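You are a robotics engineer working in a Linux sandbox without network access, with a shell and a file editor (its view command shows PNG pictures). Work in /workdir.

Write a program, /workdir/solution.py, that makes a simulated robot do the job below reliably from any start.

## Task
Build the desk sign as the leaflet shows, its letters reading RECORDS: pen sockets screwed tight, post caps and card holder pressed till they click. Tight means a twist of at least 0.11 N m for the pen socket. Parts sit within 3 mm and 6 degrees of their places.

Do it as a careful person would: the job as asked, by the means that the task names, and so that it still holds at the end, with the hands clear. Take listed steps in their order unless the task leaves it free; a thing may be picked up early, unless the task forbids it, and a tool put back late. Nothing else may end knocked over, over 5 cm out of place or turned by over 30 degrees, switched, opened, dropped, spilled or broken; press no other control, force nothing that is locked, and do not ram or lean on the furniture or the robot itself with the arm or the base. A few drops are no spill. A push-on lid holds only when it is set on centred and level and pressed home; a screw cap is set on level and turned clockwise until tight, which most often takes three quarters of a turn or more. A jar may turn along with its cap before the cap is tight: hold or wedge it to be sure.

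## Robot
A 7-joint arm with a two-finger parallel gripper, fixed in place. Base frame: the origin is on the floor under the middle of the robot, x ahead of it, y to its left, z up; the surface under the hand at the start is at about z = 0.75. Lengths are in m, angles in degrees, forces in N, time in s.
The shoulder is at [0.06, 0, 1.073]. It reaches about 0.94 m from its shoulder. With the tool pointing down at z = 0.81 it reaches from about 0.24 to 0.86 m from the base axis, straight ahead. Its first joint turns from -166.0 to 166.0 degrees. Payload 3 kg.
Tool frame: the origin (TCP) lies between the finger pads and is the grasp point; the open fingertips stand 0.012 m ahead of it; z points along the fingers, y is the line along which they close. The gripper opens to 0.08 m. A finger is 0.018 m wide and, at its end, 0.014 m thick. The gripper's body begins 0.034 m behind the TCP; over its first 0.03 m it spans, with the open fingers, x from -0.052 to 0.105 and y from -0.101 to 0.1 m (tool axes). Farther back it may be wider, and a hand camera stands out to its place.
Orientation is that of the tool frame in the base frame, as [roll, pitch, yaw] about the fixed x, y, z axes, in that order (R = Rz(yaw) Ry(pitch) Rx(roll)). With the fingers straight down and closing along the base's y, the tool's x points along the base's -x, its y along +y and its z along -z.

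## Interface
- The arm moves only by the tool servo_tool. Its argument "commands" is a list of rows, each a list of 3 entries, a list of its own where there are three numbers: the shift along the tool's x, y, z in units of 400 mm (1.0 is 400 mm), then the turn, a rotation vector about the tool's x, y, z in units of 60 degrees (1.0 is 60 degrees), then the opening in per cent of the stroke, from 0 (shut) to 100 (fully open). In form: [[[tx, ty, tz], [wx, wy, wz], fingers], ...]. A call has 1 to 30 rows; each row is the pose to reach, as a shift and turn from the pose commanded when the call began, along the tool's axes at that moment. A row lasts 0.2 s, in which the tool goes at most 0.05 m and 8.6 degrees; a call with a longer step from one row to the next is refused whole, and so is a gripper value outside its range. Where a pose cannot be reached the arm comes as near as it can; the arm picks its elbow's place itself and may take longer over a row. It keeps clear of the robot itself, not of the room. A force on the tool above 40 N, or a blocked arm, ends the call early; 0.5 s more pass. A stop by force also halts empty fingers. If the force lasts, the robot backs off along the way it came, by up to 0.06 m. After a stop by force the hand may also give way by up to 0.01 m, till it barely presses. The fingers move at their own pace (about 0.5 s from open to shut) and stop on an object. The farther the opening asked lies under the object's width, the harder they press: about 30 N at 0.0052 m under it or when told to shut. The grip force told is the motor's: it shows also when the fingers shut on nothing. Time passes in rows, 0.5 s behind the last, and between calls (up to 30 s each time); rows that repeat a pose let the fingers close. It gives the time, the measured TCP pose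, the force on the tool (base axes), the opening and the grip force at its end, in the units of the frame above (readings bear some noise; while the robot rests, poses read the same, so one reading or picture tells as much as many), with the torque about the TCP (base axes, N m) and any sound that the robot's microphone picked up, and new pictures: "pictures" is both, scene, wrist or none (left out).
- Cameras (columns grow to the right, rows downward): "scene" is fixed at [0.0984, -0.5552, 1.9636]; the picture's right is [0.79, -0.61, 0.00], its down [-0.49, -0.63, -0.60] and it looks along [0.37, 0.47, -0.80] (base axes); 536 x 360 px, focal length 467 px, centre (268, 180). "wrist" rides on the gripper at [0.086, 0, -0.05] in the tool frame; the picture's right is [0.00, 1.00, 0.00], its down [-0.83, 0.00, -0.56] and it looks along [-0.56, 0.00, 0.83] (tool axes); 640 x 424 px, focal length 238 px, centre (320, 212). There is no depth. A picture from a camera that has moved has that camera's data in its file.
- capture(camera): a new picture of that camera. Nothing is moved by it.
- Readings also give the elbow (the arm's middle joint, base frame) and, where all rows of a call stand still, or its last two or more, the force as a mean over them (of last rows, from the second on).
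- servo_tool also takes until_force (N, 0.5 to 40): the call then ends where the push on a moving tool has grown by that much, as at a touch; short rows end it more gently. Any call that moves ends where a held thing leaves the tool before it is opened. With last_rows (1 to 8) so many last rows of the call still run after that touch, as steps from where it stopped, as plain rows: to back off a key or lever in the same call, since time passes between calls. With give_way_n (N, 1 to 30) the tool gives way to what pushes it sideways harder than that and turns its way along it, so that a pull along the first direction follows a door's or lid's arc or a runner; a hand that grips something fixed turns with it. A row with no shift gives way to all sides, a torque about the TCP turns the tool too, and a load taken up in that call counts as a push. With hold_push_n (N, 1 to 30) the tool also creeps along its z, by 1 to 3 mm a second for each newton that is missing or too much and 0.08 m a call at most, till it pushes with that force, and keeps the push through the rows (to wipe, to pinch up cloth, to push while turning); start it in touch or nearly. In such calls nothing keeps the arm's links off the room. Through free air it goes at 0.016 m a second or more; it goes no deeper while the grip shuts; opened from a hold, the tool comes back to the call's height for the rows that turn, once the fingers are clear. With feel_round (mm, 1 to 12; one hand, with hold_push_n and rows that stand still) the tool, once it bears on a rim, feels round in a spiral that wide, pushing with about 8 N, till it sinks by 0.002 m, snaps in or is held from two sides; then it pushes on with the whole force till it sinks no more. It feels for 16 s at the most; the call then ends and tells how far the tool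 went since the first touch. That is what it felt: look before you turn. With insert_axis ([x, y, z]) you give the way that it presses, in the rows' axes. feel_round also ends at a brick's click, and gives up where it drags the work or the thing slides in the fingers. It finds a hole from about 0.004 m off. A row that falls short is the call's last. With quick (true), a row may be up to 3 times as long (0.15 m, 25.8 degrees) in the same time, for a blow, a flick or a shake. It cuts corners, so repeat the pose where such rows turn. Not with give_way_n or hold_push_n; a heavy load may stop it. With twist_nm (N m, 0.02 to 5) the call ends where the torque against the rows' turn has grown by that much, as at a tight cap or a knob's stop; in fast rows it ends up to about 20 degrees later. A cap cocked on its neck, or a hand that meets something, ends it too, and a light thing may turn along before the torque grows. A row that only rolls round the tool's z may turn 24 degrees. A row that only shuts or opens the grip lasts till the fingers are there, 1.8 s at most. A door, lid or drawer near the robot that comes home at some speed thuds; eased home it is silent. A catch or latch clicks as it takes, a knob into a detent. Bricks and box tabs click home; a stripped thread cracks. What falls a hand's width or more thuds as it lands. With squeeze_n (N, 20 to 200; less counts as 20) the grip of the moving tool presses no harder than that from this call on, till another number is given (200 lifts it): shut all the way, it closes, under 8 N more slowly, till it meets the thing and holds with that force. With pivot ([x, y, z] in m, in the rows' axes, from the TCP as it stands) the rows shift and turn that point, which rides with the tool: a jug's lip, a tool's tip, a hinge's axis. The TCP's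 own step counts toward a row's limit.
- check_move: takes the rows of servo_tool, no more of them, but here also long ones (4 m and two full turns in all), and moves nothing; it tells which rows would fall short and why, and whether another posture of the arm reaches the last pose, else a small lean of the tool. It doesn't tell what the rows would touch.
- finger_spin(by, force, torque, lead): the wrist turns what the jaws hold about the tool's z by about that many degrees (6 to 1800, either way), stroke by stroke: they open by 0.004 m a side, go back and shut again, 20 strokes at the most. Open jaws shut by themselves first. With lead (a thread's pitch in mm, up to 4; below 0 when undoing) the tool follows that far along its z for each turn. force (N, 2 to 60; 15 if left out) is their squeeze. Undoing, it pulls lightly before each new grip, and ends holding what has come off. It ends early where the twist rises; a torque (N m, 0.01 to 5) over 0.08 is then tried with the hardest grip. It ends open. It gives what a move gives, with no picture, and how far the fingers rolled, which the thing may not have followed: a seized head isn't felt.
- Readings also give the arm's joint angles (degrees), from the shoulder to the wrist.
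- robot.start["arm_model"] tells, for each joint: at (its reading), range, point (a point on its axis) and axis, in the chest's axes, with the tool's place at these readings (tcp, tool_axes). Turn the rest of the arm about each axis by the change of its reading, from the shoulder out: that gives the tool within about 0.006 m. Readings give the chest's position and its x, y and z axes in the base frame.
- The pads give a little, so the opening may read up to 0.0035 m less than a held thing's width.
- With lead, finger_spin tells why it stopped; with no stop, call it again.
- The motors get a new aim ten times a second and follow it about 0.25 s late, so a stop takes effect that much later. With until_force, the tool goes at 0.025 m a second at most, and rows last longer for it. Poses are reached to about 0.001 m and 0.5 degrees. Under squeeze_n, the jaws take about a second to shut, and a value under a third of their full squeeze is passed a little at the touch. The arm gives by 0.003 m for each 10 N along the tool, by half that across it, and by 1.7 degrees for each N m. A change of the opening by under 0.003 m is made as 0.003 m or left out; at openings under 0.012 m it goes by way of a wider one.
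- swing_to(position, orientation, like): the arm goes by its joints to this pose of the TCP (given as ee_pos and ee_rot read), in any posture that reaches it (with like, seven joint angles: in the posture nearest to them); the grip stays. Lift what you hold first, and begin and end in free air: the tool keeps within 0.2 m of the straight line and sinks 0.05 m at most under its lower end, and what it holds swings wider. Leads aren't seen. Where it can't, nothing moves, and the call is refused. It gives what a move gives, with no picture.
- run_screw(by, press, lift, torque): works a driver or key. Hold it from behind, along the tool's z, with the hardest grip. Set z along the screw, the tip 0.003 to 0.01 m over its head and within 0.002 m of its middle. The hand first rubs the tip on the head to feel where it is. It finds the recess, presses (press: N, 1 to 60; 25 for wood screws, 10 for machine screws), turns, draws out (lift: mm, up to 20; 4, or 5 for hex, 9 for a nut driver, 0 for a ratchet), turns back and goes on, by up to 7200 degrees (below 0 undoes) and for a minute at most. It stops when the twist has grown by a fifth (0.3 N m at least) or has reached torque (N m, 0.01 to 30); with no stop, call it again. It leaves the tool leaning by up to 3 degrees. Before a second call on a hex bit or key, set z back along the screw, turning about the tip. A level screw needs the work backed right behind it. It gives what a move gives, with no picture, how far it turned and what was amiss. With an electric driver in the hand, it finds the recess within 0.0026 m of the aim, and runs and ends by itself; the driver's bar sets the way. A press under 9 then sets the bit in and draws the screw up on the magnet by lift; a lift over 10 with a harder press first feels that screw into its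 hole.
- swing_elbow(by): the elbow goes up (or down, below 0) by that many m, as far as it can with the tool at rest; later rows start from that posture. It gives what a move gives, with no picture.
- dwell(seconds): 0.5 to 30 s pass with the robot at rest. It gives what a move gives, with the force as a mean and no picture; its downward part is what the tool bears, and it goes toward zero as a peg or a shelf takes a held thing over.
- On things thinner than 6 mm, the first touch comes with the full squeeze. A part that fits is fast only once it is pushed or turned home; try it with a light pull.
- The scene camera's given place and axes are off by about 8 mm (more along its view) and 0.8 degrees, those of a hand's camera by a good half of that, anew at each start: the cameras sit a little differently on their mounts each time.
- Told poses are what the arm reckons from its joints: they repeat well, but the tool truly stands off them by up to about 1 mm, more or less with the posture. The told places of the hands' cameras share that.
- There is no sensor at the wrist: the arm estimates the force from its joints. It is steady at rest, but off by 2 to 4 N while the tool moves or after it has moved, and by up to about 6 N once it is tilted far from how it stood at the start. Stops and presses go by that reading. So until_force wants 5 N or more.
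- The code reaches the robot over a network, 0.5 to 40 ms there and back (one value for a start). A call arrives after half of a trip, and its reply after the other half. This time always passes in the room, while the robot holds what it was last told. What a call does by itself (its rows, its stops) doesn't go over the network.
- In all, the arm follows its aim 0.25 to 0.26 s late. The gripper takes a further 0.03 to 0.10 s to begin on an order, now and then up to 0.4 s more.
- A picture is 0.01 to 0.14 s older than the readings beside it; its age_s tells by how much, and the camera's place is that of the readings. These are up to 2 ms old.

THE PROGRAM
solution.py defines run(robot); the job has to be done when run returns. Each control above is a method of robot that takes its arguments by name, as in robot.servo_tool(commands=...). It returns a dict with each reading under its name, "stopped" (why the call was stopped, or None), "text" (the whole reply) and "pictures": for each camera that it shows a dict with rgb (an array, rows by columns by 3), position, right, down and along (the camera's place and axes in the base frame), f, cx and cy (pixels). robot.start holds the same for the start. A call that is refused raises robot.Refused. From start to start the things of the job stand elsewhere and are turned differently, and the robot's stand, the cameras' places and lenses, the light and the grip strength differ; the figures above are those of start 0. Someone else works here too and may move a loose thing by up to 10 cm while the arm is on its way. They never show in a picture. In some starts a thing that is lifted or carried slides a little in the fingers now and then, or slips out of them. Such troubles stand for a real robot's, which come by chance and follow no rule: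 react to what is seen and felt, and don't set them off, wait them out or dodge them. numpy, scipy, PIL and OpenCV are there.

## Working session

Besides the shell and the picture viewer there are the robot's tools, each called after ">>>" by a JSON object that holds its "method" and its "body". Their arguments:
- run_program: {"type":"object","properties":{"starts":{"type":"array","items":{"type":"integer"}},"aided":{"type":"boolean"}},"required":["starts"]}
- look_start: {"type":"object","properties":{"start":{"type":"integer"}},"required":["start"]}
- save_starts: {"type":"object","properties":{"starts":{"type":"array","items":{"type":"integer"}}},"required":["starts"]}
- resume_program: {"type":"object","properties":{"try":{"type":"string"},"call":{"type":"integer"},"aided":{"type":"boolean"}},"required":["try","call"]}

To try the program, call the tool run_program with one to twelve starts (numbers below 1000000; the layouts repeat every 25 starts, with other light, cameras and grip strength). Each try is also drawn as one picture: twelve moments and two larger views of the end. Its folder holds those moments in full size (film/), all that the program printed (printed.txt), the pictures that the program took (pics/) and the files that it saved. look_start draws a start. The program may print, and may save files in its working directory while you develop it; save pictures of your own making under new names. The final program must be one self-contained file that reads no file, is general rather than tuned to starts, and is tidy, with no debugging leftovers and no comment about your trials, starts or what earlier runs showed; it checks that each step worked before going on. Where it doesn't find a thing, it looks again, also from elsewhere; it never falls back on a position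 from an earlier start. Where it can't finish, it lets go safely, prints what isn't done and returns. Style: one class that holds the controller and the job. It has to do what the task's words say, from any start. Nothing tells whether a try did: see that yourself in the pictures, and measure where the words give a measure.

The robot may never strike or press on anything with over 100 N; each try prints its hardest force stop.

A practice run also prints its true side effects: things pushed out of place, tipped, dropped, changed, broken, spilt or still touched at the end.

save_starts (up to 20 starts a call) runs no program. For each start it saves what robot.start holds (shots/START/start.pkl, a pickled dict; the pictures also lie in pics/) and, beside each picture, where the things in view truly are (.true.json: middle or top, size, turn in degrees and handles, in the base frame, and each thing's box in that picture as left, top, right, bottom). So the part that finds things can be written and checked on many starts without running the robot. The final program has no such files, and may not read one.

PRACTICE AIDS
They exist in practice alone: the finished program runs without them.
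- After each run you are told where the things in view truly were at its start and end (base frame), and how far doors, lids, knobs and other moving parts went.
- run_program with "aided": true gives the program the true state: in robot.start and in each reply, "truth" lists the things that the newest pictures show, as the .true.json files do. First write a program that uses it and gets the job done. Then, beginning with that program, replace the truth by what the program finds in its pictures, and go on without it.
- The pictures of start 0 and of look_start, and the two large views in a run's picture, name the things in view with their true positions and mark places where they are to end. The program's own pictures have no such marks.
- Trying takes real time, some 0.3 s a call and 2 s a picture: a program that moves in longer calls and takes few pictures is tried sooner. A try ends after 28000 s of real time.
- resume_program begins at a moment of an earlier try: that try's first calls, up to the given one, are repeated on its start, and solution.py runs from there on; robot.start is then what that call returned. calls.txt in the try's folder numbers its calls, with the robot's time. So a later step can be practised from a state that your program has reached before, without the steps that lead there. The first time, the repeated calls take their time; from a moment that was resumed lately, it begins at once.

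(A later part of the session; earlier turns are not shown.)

```bash
cd /workdir && cat dev/x41.py && cat dev/hook.py
```

```text
def EXPERIMENT(B):
    B.find_plinth(); B.survey()
    def do(seat):
        for _ in range(6):
            if seat not in B.seated: B.attempt(B.work_on, seat)
    def truth(tag, name):
        T = B.robot.capture(camera='wrist')['truth']; pen = [t for t in T if name[:3] in t['name'] and 'desk pen' in t['name']]; so = [t for t in T if 'socket' in t['name']]
        if pen and so:
            d = min((np.array(pen[0]['centre']) - t['centre'] for t in so), key=norm)
            log('TRUTH', tag, name, 'tilt', pen[0]['tilt'], 'off', np.round(d @ B.site[:3, :3] * 1000, 1), 'est', brief(B.seated[seat].T, B.plinth.T @ seat.T) if seat in B.seated else None)
    for seat in SEATS[:2]: do(seat)
    plain = B.let_go
    def high():
        B.ease_off(); B.send([shifted(B.tool, 3 * MM * UP)] * 2); plain()
    for k in range(6):
        B.let_go = high if k % 2 else plain
        for seat in SEATS[-2:]:
            if seat in B.seated:
                thing = B.seated.pop(seat); B.last = thing
                vars(B).pop('let_go', 0); B.keep = lambda: None; B.let_go = high if k % 2 else plain
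                B.attempt(B.handle, thing, seat)
            else:
                B.keep = lambda: None
            do(seat); truth('AB'[k % 2] + str(k), seat.kind.name)
    B.let_go = plain
    for tray in B.trays[1:]:
        if tray not in B.drawn:
            move = B.tray_slide(tray, -0.12 * B.site[:3, 1])
            if np.isfinite(move.cost) and not move.in_the_way: B.attempt(B.slide, move)
    for tray in 2 * list(B.drawn): B.attempt(B.push_back, tray)
    high = hand(B.arm.points[0] + 0.53 * unit(B.site[:3, 3] * [1, 1, 0]), heading(B.site[:3, 1])); B.travel(high)
    q = B.joints + [150, 0, -150, 0, 0, 0, 0]
    try: B.note(B.robot.swing_to(position=B.reply['ee_pos'], orientation=B.reply['ee_rot'], like=q.tolist()))
    except Exception as e: log('refused', e)
    log('FLIPPED', B.joints); B.travel(B.site @ hand((0, -0.1, 0.25), 90)); log('NOW', B.joints)
    B.attempt(B.travel, B.site @ hand((-0.4, -0.1, 0.2), 90)); log('THEN', B.joints, brief(B.tool, B.site))
import pickle, time, traceback, functools
LOG, EXTRA, STATE, EXPERIMENT, OFFSET = [], {'trace': [], 'states': {}}, None, None, 0
import io, base64
SHARED = {n: v for n, v in globals().items() if isinstance(v, Record) and n.isupper()}
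SHARED.update({'SEAT%d' % k: v for k, v in enumerate(globals().get('SEATS', []))})
class Pick(pickle.Pickler):
    def persistent_id(s, o):
        if isinstance(o, Record): return next((n for n, v in SHARED.items() if v is o), None)
    def reducer_override(s, o):
        return NotImplemented
class Unpick(pickle.Unpickler):
    def persistent_load(s, n): return SHARED[n]
    def find_class(s, m, n): return Record if n == 'Record' else super().find_class(m, n)
import sys, types
sys.modules.setdefault('rec', types.ModuleType('rec')).Record = Record; Record.__module__ = 'rec'
def freeze(B):
    f = io.BytesIO(); Pick(f).dump({k: v for k, v in vars(B).items() if k not in ('robot', 'reply')}); return f.getvalue()
import builtins
def log(*a): LOG.append(' '.join(map(str, a)))
def print(*a): log('PRINT', *a)
class Spy:
    def __init__(s, robot):
        s.robot, s.start, s.Refused, s.calls, s.pics = robot, robot.start, robot.Refused, [('skip', {}, {'pictures': {}})] * OFFSET, 0
    def __getattr__(s, name):
        def call(**k):
            r = getattr(s.robot, name)(**k)
            slim = {a: b for a, b in r.items() if a != 'pictures'}
            slim['pictures'] = {c: {a: b for a, b in p.items() if a != 'rgb'} for c, p in (r.get('pictures') or {}).items()}
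            s.calls.append((name, k, slim))
            o = ' '.join('%s=%s' % (a[:9], b) for a, b in k.items() if a not in ('commands', 'camera', 'insert_axis', 'squeeze_n'))
            extra = {a: b for a, b in r.items() if a not in ('time_s', 'ee_pos', 'ee_rot', 'ft_force', 'torque', 'finger_gap', 'finger_force', 'joint angles', 'elbow', 'chest position', 'chest axes', 'text', 'pictures', 'stopped', 'truth') and not a.startswith(('joints allow', 'stopped in', 'mean force', 'stops so'))}
            if name not in ('capture', 'swing_elbow') and (o or extra or r.get('stopped')):
                log('     #%d' % len(s.calls), name[:6], o, 'z %.1f' % (r['ee_pos'][2] * 1000 - 750), 'F', r['ft_force'], 'gap %.1f' % (r['finger_gap'] * 1000), (r.get('stopped') or '').replace('stopped in ', '').replace('the force on the tool changed by as much as was asked', 'touch').split(';')[0], extra or '')
            return r
        return call
def brief(T, P):
    U = inverse(P) @ T; e = Rotation.from_matrix(U[:3, :3]).as_euler('xyz', degrees=True)
    return '(%.1f %.1f %.1f | %.1f %.1f %.1f)' % (*U[:3, 3] / MM, *e)
def delta(A, B, c=np.zeros(3), axes=np.eye(3)):
    return '[%.1f %.1f %.1f | %.1f %.1f %.1f]' % (*(place(B, c) - place(A, c)) @ axes / MM, *turn_between(A, B) @ axes)
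class Dev(SignBuilder):
    def keep(s): EXTRA['states'][len(s.robot.calls)] = freeze(s)
    def work_on(s, seat):
        s.keep(); log('STEP', s.n(), SEATS.index(seat), seat.kind.name, seat.label); return super().work_on(seat)
    def misfit(s, thing, seat):
        m = super().misfit(thing, seat)
        if m < 3: log('   misfit %.2f' % m)
        return m
    def forget(s, thing): log('  FORGET', s.n(), thing.kind.name, brief(thing.T, s.site)); super().forget(thing)
    def adopt(s, *a):
        k = len(s.things); super().adopt(*a)
        if EXTRA.get('surveyed') or STATE:
            for t in s.things[k:]: log('  FOUND', s.n(), t.kind.name, '%.2f' % t.score, brief(t.T, s.site))
    def bring_over(s, *a): s.keep(); log('  OVER', s.n()); r = s.goal = super().bring_over(*a); s.keep(); return r
    def n(s): return '#%d' % len(s.robot.calls)
    def tr(s, name, T): EXTRA['trace'].append((len(s.robot.calls), name, T)); EXTRA.update(mount=s.mount, gains=s.gains, plinth=s.site)
    def survey(s):
        super().survey(); EXTRA['surveyed'] = 1; log('SURVEY', s.n(), 'plinth', np.round(s.site[:3, 3], 4), round(heading(s.site[:3, 0]), 2), ' '.join(f'{t.kind.name[-6:]}:{t.score:.2f}' for t in s.things), 'missing', [k.name for k in PARTS if s.missing(k)])
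    def refit(s, thing, view, *a):
        T = thing.T
        try: return super().refit(thing, view, *a)
        finally: s.tr(thing.kind.name, thing.T); log('   refit', s.n(), thing.kind.name, '%.2f' % thing.score, brief(thing.T, s.site), delta(T, thing.T, thing.kind.centre, s.site[:3, :3]), np.round(np.sort(np.max(thing.evidence, 1))[::-1][:2], 1) if len(thing.evidence) > 1 else '')
    def check_hold(s, view):
        T = s.held.T; super().check_hold(view); s.tr(s.held.kind.name, s.held.T); log('   hold', s.n(), '%.2f' % s.held.score, delta(T, s.held.T, s.held.kind.centre, s.tool[:3, :3]))
    def seat_seen(s, seat, view):
        T = super().seat_seen(seat, view); log('   seat', delta(s.plinth.T @ seat.T, T, axes=s.site[:3, :3])); return T
    def take(s, thing, grip, label=None):
        log('  TAKE', s.n(), thing.kind.name, label, brief(thing.T, s.site), 'tool', brief(thing.T @ grip.T, s.site), 'open %.0f cost %.1f' % (grip.opening / MM, grip.cost), 'rough' if grip.rough else 'aside' if grip.then else 'home', 'cpu %.0f' % time.process_time())
        super().take(thing, grip, label)
    def slide(s, m):
        log('  SLIDE', s.n(), 'tray' if m.things[0] in s.trays else m.things[0].kind.name, brief(m.things[0].T, s.site), 'by', np.round(m.by @ s.site[:3, :3] / MM), 'tool', brief(m.tool, s.site), 'cost %.1f' % m.cost); super().slide(m)
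    def insert(s, seat, *a):
        r = super().insert(seat, *a); log('   inserted', s.n(), delta(s.goal, s.held.T, axes=s.site[:3, :3])); return r
    def follow_up(s, top, views, *a):
        T = top.T; m = super().follow_up(top, views, *a); s.tr('plinth', s.plinth.T); log('   follow', s.n(), 'plinth' if top is s.plinth else 'tray', '%.2f' % m, delta(T, top.T, axes=s.site[:3, :3])); return m
    def seek(s, kind):
        m = s.missing(kind); super().seek(kind)
        if m: log('  SEEK', s.n(), kind.name, m, '->', s.missing(kind))
def run(robot):
    spy = Spy(robot)
    try:
        if STATE:
            B = Dev.__new__(Dev); vars(B).update(Unpick(io.BytesIO(base64.b64decode(STATE))).load()); B.robot = spy
            vars(B).pop('haze', 0); vars(B).setdefault('drawn', {})
            B.reply = robot.start
            (EXPERIMENT or Dev.build)(B)
        else: (EXPERIMENT or Dev.run)(Dev(spy))
    except BaseException as e:
        log(traceback.format_exc()[-1500:]); log('CRASH', repr(e))
    finally:
        log('calls', len(spy.calls), 'cpu %.0f' % time.process_time())
        builtins.print('; '.join([l[:100].replace('PRINT ', '') for l, m in zip(LOG, [0] + LOG) if l.startswith(('PRINT', 'Traceb', 'calls', 'CRASH'))][-6:]))
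        open('log.txt', 'w').write('\n'.join(LOG) + '\n')
        if type(robot).__name__ != 'Replay': pickle.dump((robot.start, spy.calls, EXTRA), open('calls.pkl', 'wb'))
```

```bash
cd /workdir && cat src/j_job.py
```

```text
    # ------------------------------------------------------------ planning

    def cheapest(self, thing, tools, openings, costs, may_clear):
        """The best of some poses for taking a thing: its number, its cost and the things in its way."""
        near = [other for other in self.things if may_clear and other is not thing and other not in self.seated.values()
                and norm(middle(other) - middle(thing)) < 0.3]
        world, bother = self.world(thing, *near), np.array([np.inf] + [other.bother for other in near])[:, None]
        for T in self.failed:
            costs = costs + 2 * ((norm((tools - T)[:, :3, 3]) < 15 * MM) & (np.einsum('nij,ij->n', tools[:, :3, :3], T[:3, :3]) > 2.9))
        best, order = Record(cost=np.inf, number=0), np.argsort(costs)
        for some in np.split(order, range(1000, len(order), 1000)):
            if costs[some[0]] >= best.cost:
                break
            strains = self.strains(tools[some], openings[some], world, [boxes_of(other) for other in near])
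            total = costs[some] + np.minimum(strains, bother).sum(0)
            k = total.argmin()
            if total[k] < best.cost:
                best = Record(cost=total[k], number=some[k], T=inverse(thing.T) @ tools[some[k]], opening=openings[some[k]],
                              in_the_way=list(itertools.compress(near, strains[1:, k] > bother[1:, 0])))
        return best

    def plan(self, thing, seat, freely):
        """The grip to take a thing by, with its next rest unless it can go straight to the seat.

        Freely, the grip may also be askew, or need other parts to be cleared away first.
        """
        kind, options = thing.kind, grips(thing.kind)
        seating = 6 * slant_cost(options.T, seat.most_tilt if seat else 95)
        if seat:
            some, openings = np.isfinite(seating), np.broadcast_to(options.width + PLAY, seating.shape)
            seating[some] += self.strain(self.plinth.T @ seat.T @ options.T[some], openings[some], self.world(thing))
        to_go, then, stops = ways_home(kind, seating.min(0), bool(seat))
        thing.T = squared_up(thing)
        tools = thing.T @ options.T
        stop = max(stops, key=lambda stop: stop.side.T[2, :3] @ thing.T[2, :3])
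        same = [side for side in steady_sides(kind) if ((side.T @ kind.twins)[:, 2, :3] @ stop.side.T[2, :3]).max() > 0.9]
        again = REGRIP * thing.laid * bool(seat)       # what it costs more to lay it down as it lies now
        costs = slant_cost(tools, 65, 0.4) + to_go + [again * bool(rest and rest.side in same) for rest in then]
        best = self.cheapest(thing, tools.reshape(-1, 4, 4), np.tile(options.width + PLAY, len(tools)), costs.ravel(), freely)
        best.then, best.rough = then[best.number % len(then)], False
        if freely and best.cost > stop.cost + ASKEW + 1 and self.sunk(thing) < 5 * MM:
            tools, openings, askew = rough_grips(thing)
            rough = self.cheapest(thing, tools, openings, askew + stop.cost + ASKEW + again, True)
            if rough.cost < best.cost:
                best, rough.then, rough.rough = rough, stop, True
        best.least = costs.min()
        return best

    def slides(self, thing):
        """The ways to slide a part over what it rests on."""
        boxes, world, centre = boxes_of(thing), self.world(thing), middle(thing)
        if self.sunk(thing) > 3 * MM or np.ptp(corners(boxes)[:, 2]) > 60 * MM:
            return
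        opening = max(np.sort(thing.kind.size)[1] - 26 * MM, 0) * (thing.kind is not PLATE)

        def room(by):
            return clearance(moved_boxes(pose(by + 3 * MM * UP)[None], boxes), world, 0)[0]

        def strain(tools, by):
            return self.strain(shifted(tools, by + 3 * MM * UP), opening, world, 7 * MM, 2 * MM)

        for poses, risk, ways, rakes in sliding_holds(thing):
            lever = (poses[:, :3, 3] + FINGERTIP * poses[:, :3, 2] - centre) @ (thing.T[:3, 2] * [1, 1, 0])
            first = risk + strain(poses, 0) + (tilt_of(poses) / 45) ** 2 + (lever / 0.015) ** 2
            for way in ways:
                tools, costs = poses, first
                for by in np.arange(0.02, 0.11, 0.02)[:, None] * way:
                    tools, costs = tools[np.isfinite(costs)], costs[np.isfinite(costs)]
                    if (not len(tools) or room(by) < room(0) - 1.5 * MM
                            or np.ptp(self.level(centre + np.outer([0, 1], by + 0.015 * way))) > 2 * MM):
                        break
                    costs = costs + 0.4 + strain(tools, by) / 3
                    yield Record(cost=SLIDE + costs.min(), things=[thing], by=by, tool=tools[costs.argmin()],
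                                 opening=opening, rakes=rakes, in_the_way=[])

    def tray_slide(self, tray, by):
        """The way to draw a tray with the open fingers on its bare top, or to push it back by its front."""
        things, pushed = [tray] + self.load(tray), by @ self.site[:3, 1] > 0
        tools = bearing_on(place(tray.T, grid(80, 20, [TRAY_TOP])), [0])
        if pushed:
            tools = np.array([tray.T @ hand((x, -0.138, FINGERTIP + 4 * MM), yaw, tilt)
                              for x in (0, -0.03, 0.03) for yaw in (90, -90) for tilt in (0, -15, 15)])
        costs = SLIDE + norm(by) / 0.1 + norm((tools - tray.T)[:, :2, 3]) / 0.1
        for shift, world in ((0 * by, self.world()), (by, self.world(*things))):
            costs += self.strain(shifted(tools, shift + 8 * MM * UP), WIDE, world, 7 * MM, 4 * MM)
        swept = moved_boxes(np.array([pose(share * by) for share in (0.5, 1)]), boxes_of(tray)[:1])
        in_the_way = [other for other in self.things + [self.plinth]
                      if other not in things and clearance(swept, boxes_of(other), 5 * MM).min() < 5 * MM]
        return Record(cost=costs.min() + sum(other.bother for other in in_the_way), things=things,
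                      by=by, tool=tools[costs.argmin()], opening=WIDE, rakes=pushed, in_the_way=in_the_way)

    def next_move(self, thing, seat, freely, trays=(), far_sighted=False):
        """The best way to get at a thing: a grip, or a slide of it or of one of the trays to make room.

        Far-sighted, a slide of the thing may also just make room for another.
        """
        best = self.plan(thing, seat, freely)
        least = best.least
        if best.cost < least + SLIDE + 0.5:
            return best
        moves = list(self.slides(thing))
        moves += [self.tray_slide(tray, -by * self.site[:3, 1]) for tray in trays for by in (0.12, 0.17)
                  if tray not in self.drawn and norm(middle(tray) - middle(thing)) < 0.3]
        for move in sorted(moves, key=lambda move: move.cost):
            if move.cost + least < best.cost:
                poses = [other.T for other in move.things]
                shift_all(move.things, move.by)
                last = move.things[0] is thing and not far_sighted
                move.cost += (self.plan(thing, seat, False) if last else self.next_move(thing, seat, True)).cost
                for other, T in zip(move.things, poses):
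                    other.T = T
                best = min(best, move, key=lambda move: move.cost)
        return best

    # ------------------------------------------------------------ taking and putting down

    def set_fingers(self, opening, **options):
        self.opening = min(opening, WIDE)
        self.send([self.tool] * 2, **options)

    def aim(self, thing, grip):
        """The hand's pose for a grip, its fingers level where they nearly are."""
        T = thing.T @ grip.T
        return spun(T, T[:3, 3], unit(np.cross(T[:3, 1], UP)), np.degrees(T[2, 1])) if abs(T[2, 1]) < 0.05 else T

    def take(self, thing, grip, label=None):
        kind, world = thing.kind, self.world(thing)
        tool = self.aim(thing, grip)
        spare = clearance(moved_boxes(tool[None], finger_boxes(grip.opening)), world[1:], 6 * MM)[0]
        self.opening = min(grip.opening + 2 * max(spare - 2 * MM, 0), WIDE)
        away = way_out(tool)
        above = corners(boxes_of(thing))[:, 2].max() - tool[2, 3] + 28 * MM
        self.travel(shifted(tool, above * away))
        self.make_sure_of(thing, self.snap())
        if label and turn_right_way(thing, label)[1]:
            raise Trouble(f'the {kind.name} is the other way round')
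        tool = self.aim(thing, grip)
        if np.isinf(tightness(tool[None], grip.opening, world, least=-1.5 * MM)[0]) or postures(self.arm, [tool])[1] < 1:
            raise Trouble(f'the {kind.name} has moved')
        self.settle(shifted(tool, (above - 10 * MM) * away), 1 * MM, 1)
        if all(self.creep(tool, force, 4 * MM) and norm((tool - self.tool)[:3, 3]) > 3 * MM for force in (9, 6)):
            self.rise(above)
            self.forget(thing)
            raise Trouble(f'the fingers met something at the {kind.name}')
        self.refit(thing, self.snap(), 4)
        self.settle(self.aim(thing, grip), 1.2 * MM, 1)
        self.set_fingers(0, squeeze_n=kind.squeeze)
        thing.width = min(face.width for face in kind.faces) if grip.rough else grip.opening - PLAY
        if not thing.width - 4.5 * MM < self.gap < grip.opening - PLAY + 2 * MM:
            self.forget(thing)
            raise Trouble(f'the fingers did not close on the {kind.name}')
        thing.in_hand = thing.gripped = self.between_fingers(inverse(self.tool) @ thing.T, kind)
        self.held, thing.felt = thing, False
        self.rise(self.sunk(thing) + 12 * MM, 8 * MM)
        self.sidestep()

    def sidestep(self):
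        """Takes the hand and what it holds out from under anything that overhangs them."""
        steps = grid(9, 9)
        columns = np.array([shifted(self.tool, step + lift * UP) for step in steps for lift in np.arange(0, 0.1, 0.01)])
        gaps = clearance(moved_boxes(columns, self.movers()), self.world(), 6 * MM).reshape(len(steps), -1)
        here = gaps[len(steps) // 2]
        if here.min() < min(here[0] - 0.5 * MM, 4 * MM):
            self.settle(shifted(self.tool, steps[(gaps.min(1) - 0.01 * norm(steps)).argmax()]), 1 * MM, 1)

    def between_fingers(self, seen, kind):
        """A part's pose in the hand once the pads have squared and centred it."""
        faces = [face for face in kind.faces if abs(face.width - 1.5 * MM - self.gap) < 3.5 * MM]
        if not faces:
            return seen
        frames = seen @ np.vstack([kind.twins @ face.frame for face in faces])
        frame = frames[np.abs(frames[:, 1, 1]).argmax()]
        T = nudged(seen, np.r_[0, 0, 0, np.cross(frame[:3, 1], [0, np.sign(frame[1, 1]), 0])], place(seen, kind.centre))
        return shifted(T, [0, -place(T, kind.centre)[1], 0])

    def sunk(self, thing):
        """How far a thing has to rise to be out of what it stands in."""
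        boxes, world = boxes_of(thing), self.world(thing, *[top for top in self.fixtures if top.kind is LEAFLET])
        lifts = np.arange(0, 0.07, 0.002)
        gaps = clearance(moved_boxes(np.array([pose(lift * UP) for lift in lifts]), boxes), world, MM)
        return lifts[np.argmax(gaps > 0)]

    def check_hold(self, view):
        """Fits the held thing's pose in the hand to a picture; it may have turned or slid, but hardly upward."""
        thing, axes = self.held, self.tool[:3, :3]
        kind, blockers, gripped = thing.kind, self.blockers(thing), self.tool @ thing.gripped

        def risen(T):
            return max(((T - gripped) @ inverse(thing.gripped))[2, 3] - 2 * MM, 0) / 0.03
        T, match = sighted(kind, thing.T, view, blockers, (3, 0.3, 0.5) if thing.felt else (1, 0.3, 1.5), (0.5, 1.5, 0.5), axes)
        found = [(match - risen(T), match, T)]
        across = unit(np.cross(middle(thing) - view.T[:3, 3], axes[:, 1]))
        shifts = np.vstack([np.outer(np.arange(-8, 8.1, 0.6), way) for way in (across, UP)]) * MM
        starts = [(thing.T, 30), (gripped, 3)] + [(shifted(thing.T, -sag * MM * UP), 9) for sag in (12, 24, 36)]
        for start, swing in starts if found[0][0] < 0.8 else ():
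            turns = [spun(start, self.tool[:3, 3], axes[:, 1], angle) for angle in range(-swing, swing + 1, 3)]
            start = best_start(kind, turns, [view], blockers, shifts, 120, kind.wobble > 1)[0]
            other, match = sighted(kind, start, view, blockers, (3, 0.3, 4), (0.5, 10, 0.5), axes)
            moved = norm(turn_between(T, other)) / 200 + norm((other - T)[:3] @ [*kind.centre, 1]) / 0.2
            found.append((match - risen(other) - moved - 0.06 - 0.1 * thing.felt, match, other))
        _, thing.score, thing.T = max(found, key=lambda fitted: fitted[0])
        thing.in_hand, thing.felt = inverse(self.tool) @ thing.T, False
        read(thing, view, blockers)

    def square_up(self):
        """Stands the held plate on the free desk, which levels it, and grips it anew as high as at first."""
        thing, world = self.held, self.world()
        thing.in_hand = thing.gripped
        stands = np.array([pose(spot) @ turn('z', heading(thing.T[:3, 0])) for spot in self.free_spots(400)[:40]])
        tools = stands @ inverse(thing.in_hand)
        cost = self.strain(tools, WIDE / 2, world) + np.arange(len(tools)) / 10
        cost[clearance(moved_boxes(stands, thing.kind.boxes), world[1:], 20 * MM) < 20 * MM] = np.inf
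        if np.isinf(cost.min()):
            raise Trouble(f'there is no room to stand the {thing.kind.name}')
        tool = tools[cost.argmin()]
        self.rise(0.04)
        self.travel(shifted(tool, 0.09 * UP))
        self.creep(shifted(tool, 30 * MM * UP), 15, 4 * MM)
        self.creep(shifted(tool, -6 * MM * UP), 15, 1.5 * MM)
        self.ease_off()
        self.set_fingers(self.gap + 8 * MM)
        self.creep(tool, 9, 3 * MM)
        self.set_fingers(0)
        self.feel_slide(self.site[2, 3])
        self.rise(0.02)
        self.check_hold(self.snap())
        thing.gripped = thing.in_hand

    def feel_slide(self, height):
        """Takes it that the held thing has slid in the fingers, as it bears with its pose at this height."""
        thing = self.held
        thing.T = self.tool @ thing.in_hand
        thing.T = shifted(thing.T, (height - thing.T[2, 3]) * UP)
        thing.in_hand, thing.felt = inverse(self.tool) @ thing.T, True

    def carry(self, goal, room):
        """Takes the held thing to a pose with some room under it, the last of the way down by feel."""
        tool = goal @ inverse(self.held.in_hand)
        if not same_pose(tool, self.tool, 10, 8):
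            self.travel(shifted(tool, SAG * UP), 6 * MM)
        if self.creep(tool, 9, 4 * MM):
            self.feel_slide(goal[2, 3] - room)
            self.rise(room, 8 * MM)
        else:
            self.settle(tool, 1 * MM)

    def let_go(self):
        self.ease_off()
        thing, self.held = self.held, None
        thing.T = self.tool @ thing.in_hand
        self.set_fingers(self.gap + PLAY + 1.5 * MM)
        self.rise(max(corners(boxes_of(thing))[:, 2].max() - self.tool[2, 3], 0) + 30 * MM, 10 * MM)
< truncated lines 254-313 >
...           goal, flat = self.resting_place(rest, reach)
            self.carry(shifted(goal, 14 * MM * UP), 14 * MM)
            self.check_hold(self.snap())
            if norm(turn_between(thing.T, goal)) < 6:
                break
        self.creep(shifted(goal, 6 * MM * UP) @ inverse(thing.in_hand), 9, 4 * MM)
        self.creep(shifted(goal, -12 * MM * UP) @ inverse(thing.in_hand), 6, 0.7 * MM)
        flat = shifted(flat, (middle(thing) - place(flat, thing.kind.centre)) * [1, 1, 0])
        self.let_go()
        thing.T, thing.laid = flat, thing.laid + 1
        self.make_sure_of(thing, self.snap())

    # ------------------------------------------------------------ seating

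    def seat_seen(self, seat, view):
        """The seat's pose as a picture from close by shows it."""
        T, hosts = self.plinth.T @ seat.T, [self.seated[host] for host in seat.hosts]
        if hosts:
            for host in hosts:
                self.refit(host, view, 4)
            off = [(host.T - self.plinth.T @ place_of.T)[:3, 3] for host, place_of in zip(hosts, seat.hosts)]
            return shifted(T, np.clip(np.mean(off, 0), -MM, MM) * [1, 1, 0])
        near = norm(PLINTH.edges[:, :3] - seat.T[:3, 3]) < 0.06
        rims = make_shape([PLINTH.edges[near]], [PLINTH.boxes])
        blockers = boxes_of(*self.things)
        blockers[:, 3, :3] += 1.5 * MM
        return fit(rims, self.plinth.T, [view], blockers, (1, 1, 0.01, 0.01, 0.01, 0.01), (3, 2, 2))[0] @ seat.T

    def bring_over(self, seat):
        """Holds the thing just over its seat; gives the thing's pose when it is in."""
        thing, checked, squared = self.held, False, False
        tools = self.plinth.T @ seat.T @ thing.kind.twins @ inverse(thing.in_hand)
        cost = self.strain(tools, self.gap + PLAY, self.world(), 4 * MM, -1 * MM)
        cost += np.array([norm(turn_between(self.tool, T)) for T in tools]) / 240
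        cost += norm(((tools @ CAMERA) - self.plinth.T)[:, :2, 3]) / 0.1
        cost[1:] += 4 * (thing.kind in (PLATE, PACK))       # these keep their fronts to the front
        if not np.isfinite(cost.min()):
            raise Trouble(f'the {thing.kind.name} cannot be seated as it is held')
        twin = thing.kind.twins[cost.argmin()]
        goal = self.plinth.T @ seat.T @ twin
        over = (seat.depth + 14 * MM) * UP
        for _ in range(5):
            self.carry(shifted(goal, over), 14 * MM)
            view = self.snap()
            self.check_hold(view)
            if thing.kind is PLATE and not squared and (thing.score < 0.5 or not same_pose(thing.in_hand, thing.gripped, 2, 1.3)):
                self.square_up()
                squared = True
                continue
            if self.follow_up(self.plinth, [view], False) < 0.3 and not checked:
                self.check_plinth()
                goal, checked = self.plinth.T @ seat.T @ twin, True
                continue
            goal = self.seat_seen(seat, view) @ twin
            if same_pose(shifted(goal, over), thing.T, 3, 3):
                return goal
        raise Trouble(f'the {thing.kind.name} does not come over its seat')

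    def insert(self, seat, proud=0.0):
        """Sets the held thing into its seat, but for so many mm; gives the hand's pose when it is home."""
        thing, bottom = self.held, np.inf
        for feel in (2.5, 4, 5):
            goal = self.bring_over(seat)
            tool, sank = goal @ inverse(thing.in_hand), False
            self.settle(shifted(tool, (seat.depth + 4 * MM) * UP), 0.4 * MM, 2)
            self.creep(shifted(tool, -6 * MM * UP))
            if (self.tool - tool)[2, 3] > (proud + 1.5) * MM:
                sank = self.send([self.tool] * 3, hold_push_n=10, feel_round=feel, insert_axis=(-self.tool[2, :3]).tolist())
                self.creep(shifted(self.tool, ((tool - self.tool)[2, 3] - 2 * MM) * UP))
            short = (self.tool - tool)[2, 3]
            if -4.5 * MM < short < (proud + 2) * MM:
                return tool
            if sank and abs(self.tool[2, 3] - bottom) < 1 * MM and seat.how == 'insert' and thing.kind is not PLATE:
                self.feel_slide(goal[2, 3])
                return self.tool
            bottom = self.tool[2, 3] if sank else np.inf
            if short > seat.depth + 1.5 * MM and thing.kind is not PLATE:
                self.feel_slide(goal[2, 3] + seat.depth)
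            self.rise(max(goal[2, 3] + seat.depth - thing.T[2, 3], 0) + 14 * MM, 8 * MM)
            if thing.kind is PLATE:
                self.square_up()
        raise Trouble(f'the {thing.kind.name} does not go in')

    def press(self, seat):
        """Sets the held thing on its seat and presses it till it clicks."""
        thing, self.clicked = self.held, False
        self.insert(seat, 3)
        self.send([self.tool] * 12, hold_push_n=30)
        if not self.clicked:
            self.let_go()
            top = shifted(self.tool, place(self.plinth.T @ seat.T, thing.kind.size * UP) + FINGERTIP * UP - self.tool[:3, 3])
            self.set_fingers(0)
            self.travel(hand(top[:3, 3] + 10 * MM * UP, yaw_and_lean(top)[0]), 1 * MM)
            self.creep(shifted(self.tool, -14 * MM * UP))
            self.send([self.tool] * 12, hold_push_n=30)
            if not self.clicked:
                self.creep(shifted(self.tool, -4 * MM * UP), 12, 0.5 * MM)
            self.rise(0.04)
        if not self.clicked:
            raise Trouble(f'the {thing.kind.name} did not click')
        self.fastened.add(seat)

    def screw(self, seat):
        """Sets the held thing on its stud and turns it till it is tight."""
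        thing, tool = self.held, self.insert(seat, 4.5)
        self.settle(shifted(tool, (self.tool - tool)[2, 3] * UP), 0.7 * MM, 1)
        self.send([self.tool] * 5, hold_push_n=3)
        self.held, thing.T, rolled = None, self.plinth.T @ seat.T, 0
        for _ in range(3):
            self.note(self.robot.finger_spin(by=1080, force=15, torque=0.16, lead=1.25))
            rolled += self.reply.get('fingers rolled', 0)
            if self.reply['stopped']:
                break
        self.opening = self.gap
        self.rise(0.05, 10 * MM)
        self.check_plinth()
        if rolled < 1000 or rolled > 3000:
            self.forget(thing)
            raise Trouble(f'the {thing.kind.name} did not take the thread')
        self.fastened.add(seat)

    def misfit(self, thing, seat):
        """How far a part is from its seat, as a share of what the leaflet allows."""
        goal = self.plinth.T @ seat.T
        angle = min(norm(turn_between(thing.T, T)) for T in goal @ thing.kind.twins)
        if thing.kind.round:
            angle = np.degrees(np.arccos(min(thing.T[2, 2], 1)))
        return max(norm(middle(thing) - place(goal, thing.kind.centre)) / (3 * MM), angle / 6)

    def sits(self, thing, seat, view):
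        """Whether a picture shows the part in its seat."""
        self.follow_up(self.plinth, [view], False)
        thing.T = self.plinth.T @ seat.T
        seen = self.refit(thing, view, 6) and self.misfit(thing, seat) < 2
        if not (seen and thing.kind.wobble > 1):
            thing.T = self.plinth.T @ seat.T
        return seen

    def seat_held(self, seat):
        """Brings the held thing home, lets it go and sees that it sits."""
        thing = self.held
        self.tried += [seat] * (seat not in self.tried)
        getattr(self, seat.how)(seat)
        self.seated[seat] = thing
        if self.held:
            self.let_go()
        if seat in self.fastened:
            thing.T = self.plinth.T @ seat.T
        elif not (self.sits(thing, seat, self.snap())
                  or any(self.sits(thing, seat, view) for view in self.look_round(middle(thing), 80, 240, 3))):
            self.forget(thing)
            raise Trouble(f'the {thing.kind.name} does not seem to sit')

    def handle(self, thing, seat):
        """Brings a thing one step nearer to its seat or, with no seat, out of the way."""
        kind, move = thing.kind, self.next_move(thing, seat, bool(seat), self.trays * bool(seat))
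        for slack in (0, 1.5 * MM, 3 * MM) if seat else ():
            if not np.isfinite(move.cost):
                self.slack = slack
                move = self.next_move(thing, seat, True, self.trays, True)
        if not np.isfinite(move.cost):
            thing.bother = np.inf
            if seat:
                self.forget(thing)
            raise Trouble(f'there is no room to take the {kind.name}')
        if move.in_the_way:
            self.handle(move.in_the_way[0], None)
        elif hasattr(move, 'by'):
            self.slide(move)
        else:
            self.failed.append(thing.T @ move.T)
            self.take(thing, move, seat.label if seat and len(kind.ways) > 1 and (kind.tells or kind.prints) else None)
            self.failed.pop()
            if move.then:
                self.put_aside(move.then, 400 if seat else 120)
            else:
                self.seat_held(seat)

    def work_on(self, seat):
        self.slack = 0.0
        if self.held and self.held.kind is seat.kind:
            self.seat_held(seat)
            return
        thing = self.choose(seat)
        if seat.how == 'insert' and self.misfit(thing, seat) < 0.8 + thing.kind.wobble / 3:
            self.seated[seat] = thing
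        else:
            self.handle(thing, seat)

    def loose(self, kind):
        return [thing for thing in self.things if thing.kind is kind and thing not in self.seated.values()]

    def choose(self, seat):
        """A loose part for the seat, known well enough to be taken."""
        kind = seat.kind
        if kind is LETTER or not self.loose(kind) or self.last in self.lost[-1:]:
            self.seek(kind)
        loose = self.loose(kind)
        if not loose:
            raise Trouble(f'no {kind.name} is to be seen')
        if kind is LETTER:
            self.last = self.choose_letter(loose, seat)
            return self.last
        if self.last not in loose:
            self.last = min(loose, key=lambda thing: self.plan(thing, seat, False).cost if len(loose) > 1 else 0)
            if kind.hides_itself:
                self.look_again(self.last)
        thing = self.last
        if len(kind.ways) > 1 and (kind.tells or kind.prints):
            self.inspect(thing, lambda: turn_right_way(thing)[0] > 0.3)
            turn_right_way(thing)
        return thing

    def choose_letter(self, loose, seat):
        """The block that reads as the seat's letter, with all the open seats in mind."""
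        seats = [seat] + [other for other in SEATS if other.kind is LETTER and other not in (seat, *self.seated)]
        for _ in range(len(loose)):
            worth = np.array([[thing.evidence[:, LETTER.labels.index(other.label)].max() for other in seats] for thing in loose])
            worth[:, 0] = np.where(worth[:, 0] > 1, 1.05, 1) * worth[:, 0]
            rows, columns = linear_sum_assignment(-worth)
            thing = loose[rows[columns.argmin()]]
            if self.last in loose and LETTER.labels[self.last.evidence.max(0).argmax()] == seat.label:
                thing = self.last

            def sure():
                best = thing.evidence.max(0)
                return (turn_right_way(thing, seat.label)[0] > 0.6
                        and best[LETTER.labels.index(seat.label)] > max(np.sort(best)[-2] + 0.6, 1.0))
            self.inspect(thing, sure)
            if sure():
                return thing
            if thing.evidence.max() < 1:
                if any(alike(thing, other) for other in self.lost):
                    self.handle(thing, None)
                else:
                    self.forget(thing)
                break
        raise Trouble(f'no letter reads {seat.label}')

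    def recover(self):
        """Gets the hand clear after some trouble, and empty if what it holds can be put down."""
        thing = self.held
        if not thing:
            self.set_fingers(self.gap + 6 * MM)
            self.rise(np.clip(DESK + 0.13 - self.tool[2, 3], 0, 0.04))
            return
        self.rise(self.sunk(thing) + 10 * MM, 8 * MM)
        if thing.kind is PLATE:     # it could not be taken up again if it fell flat
            return
        stops = ways_home(thing.kind, np.zeros(len(grips(thing.kind).cost)), False)[2]
        self.put_aside(min(stops, key=lambda rest: lay_down(thing, rest.side)[0]))

    def attempt(self, step, *details):
        """Does a step, and recovers if it goes wrong."""
        for action in (lambda: step(*details), self.recover):
            try:
                return action()
            except (Trouble, self.robot.Refused) as trouble:
                print(trouble)

    def look_over(self):
        """Looks the sign over from the front; what isn't seen in its seat is no longer taken for home."""
        views = self.tour([((0.6 * x, 0), (x, -130)) for x in (120, 0, -120)], 250)
        self.follow_up(self.plinth, views)
        self.review(views)

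    def open_seats(self):
        return [seat for seat in SEATS if seat not in self.seated]

    def build(self):
        """Works through the leaflet till each part is seen to be home, or a seat has had its tries."""
        tries = dict.fromkeys(SEATS, 15)
        for _ in range(3):
            while self.open_seats():
                seat = self.open_seats()[0]
                if tries[seat] <= 0:
                    return
                self.attempt(self.work_on, seat)
                tries[seat] -= 1 if self.loose(seat.kind) else 3
            self.attempt(self.look_over)
            if not self.open_seats():
                return

    def push_back(self, tray):
        """Slides a tray back to where it stood."""
        by = self.drawn[tray] - middle(tray)
        if norm(by) > 15 * MM:
            move = self.tray_slide(tray, by * min(0.175 / norm(by), 1))
            if not np.isfinite(move.cost) or move.in_the_way:
                raise Trouble('a tray cannot be pushed back')
            self.slide(move)

    def leave(self):
        """Sets down what the hand still holds, and takes the hand clear of the desk."""
        if self.held:
            self.travel(shifted(self.tool, self.free_spots(400)[0] + 0.15 * UP - self.tool[:3, 3]))
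            self.creep(shifted(self.tool, -0.16 * UP), stride=4 * MM)
            self.let_go()
        self.travel(self.site @ hand((0, -0.2, 0.25), 90))

    def run(self):
        try:
            self.find_plinth()
            self.survey()
        except (Trouble, self.robot.Refused) as trouble:
            print(trouble)
        else:
            self.build()
            for tray in 2 * list(self.drawn) * (not self.held):
                self.attempt(self.push_back, tray)
            self.attempt(self.leave)
        undone = [f'{seat.kind.name} {seat.label}'.strip() for seat in self.open_seats()]
        print('not done: ' + ', '.join(undone) if undone else 'the sign is built')


def run(robot):
    SignBuilder(robot).run()
```

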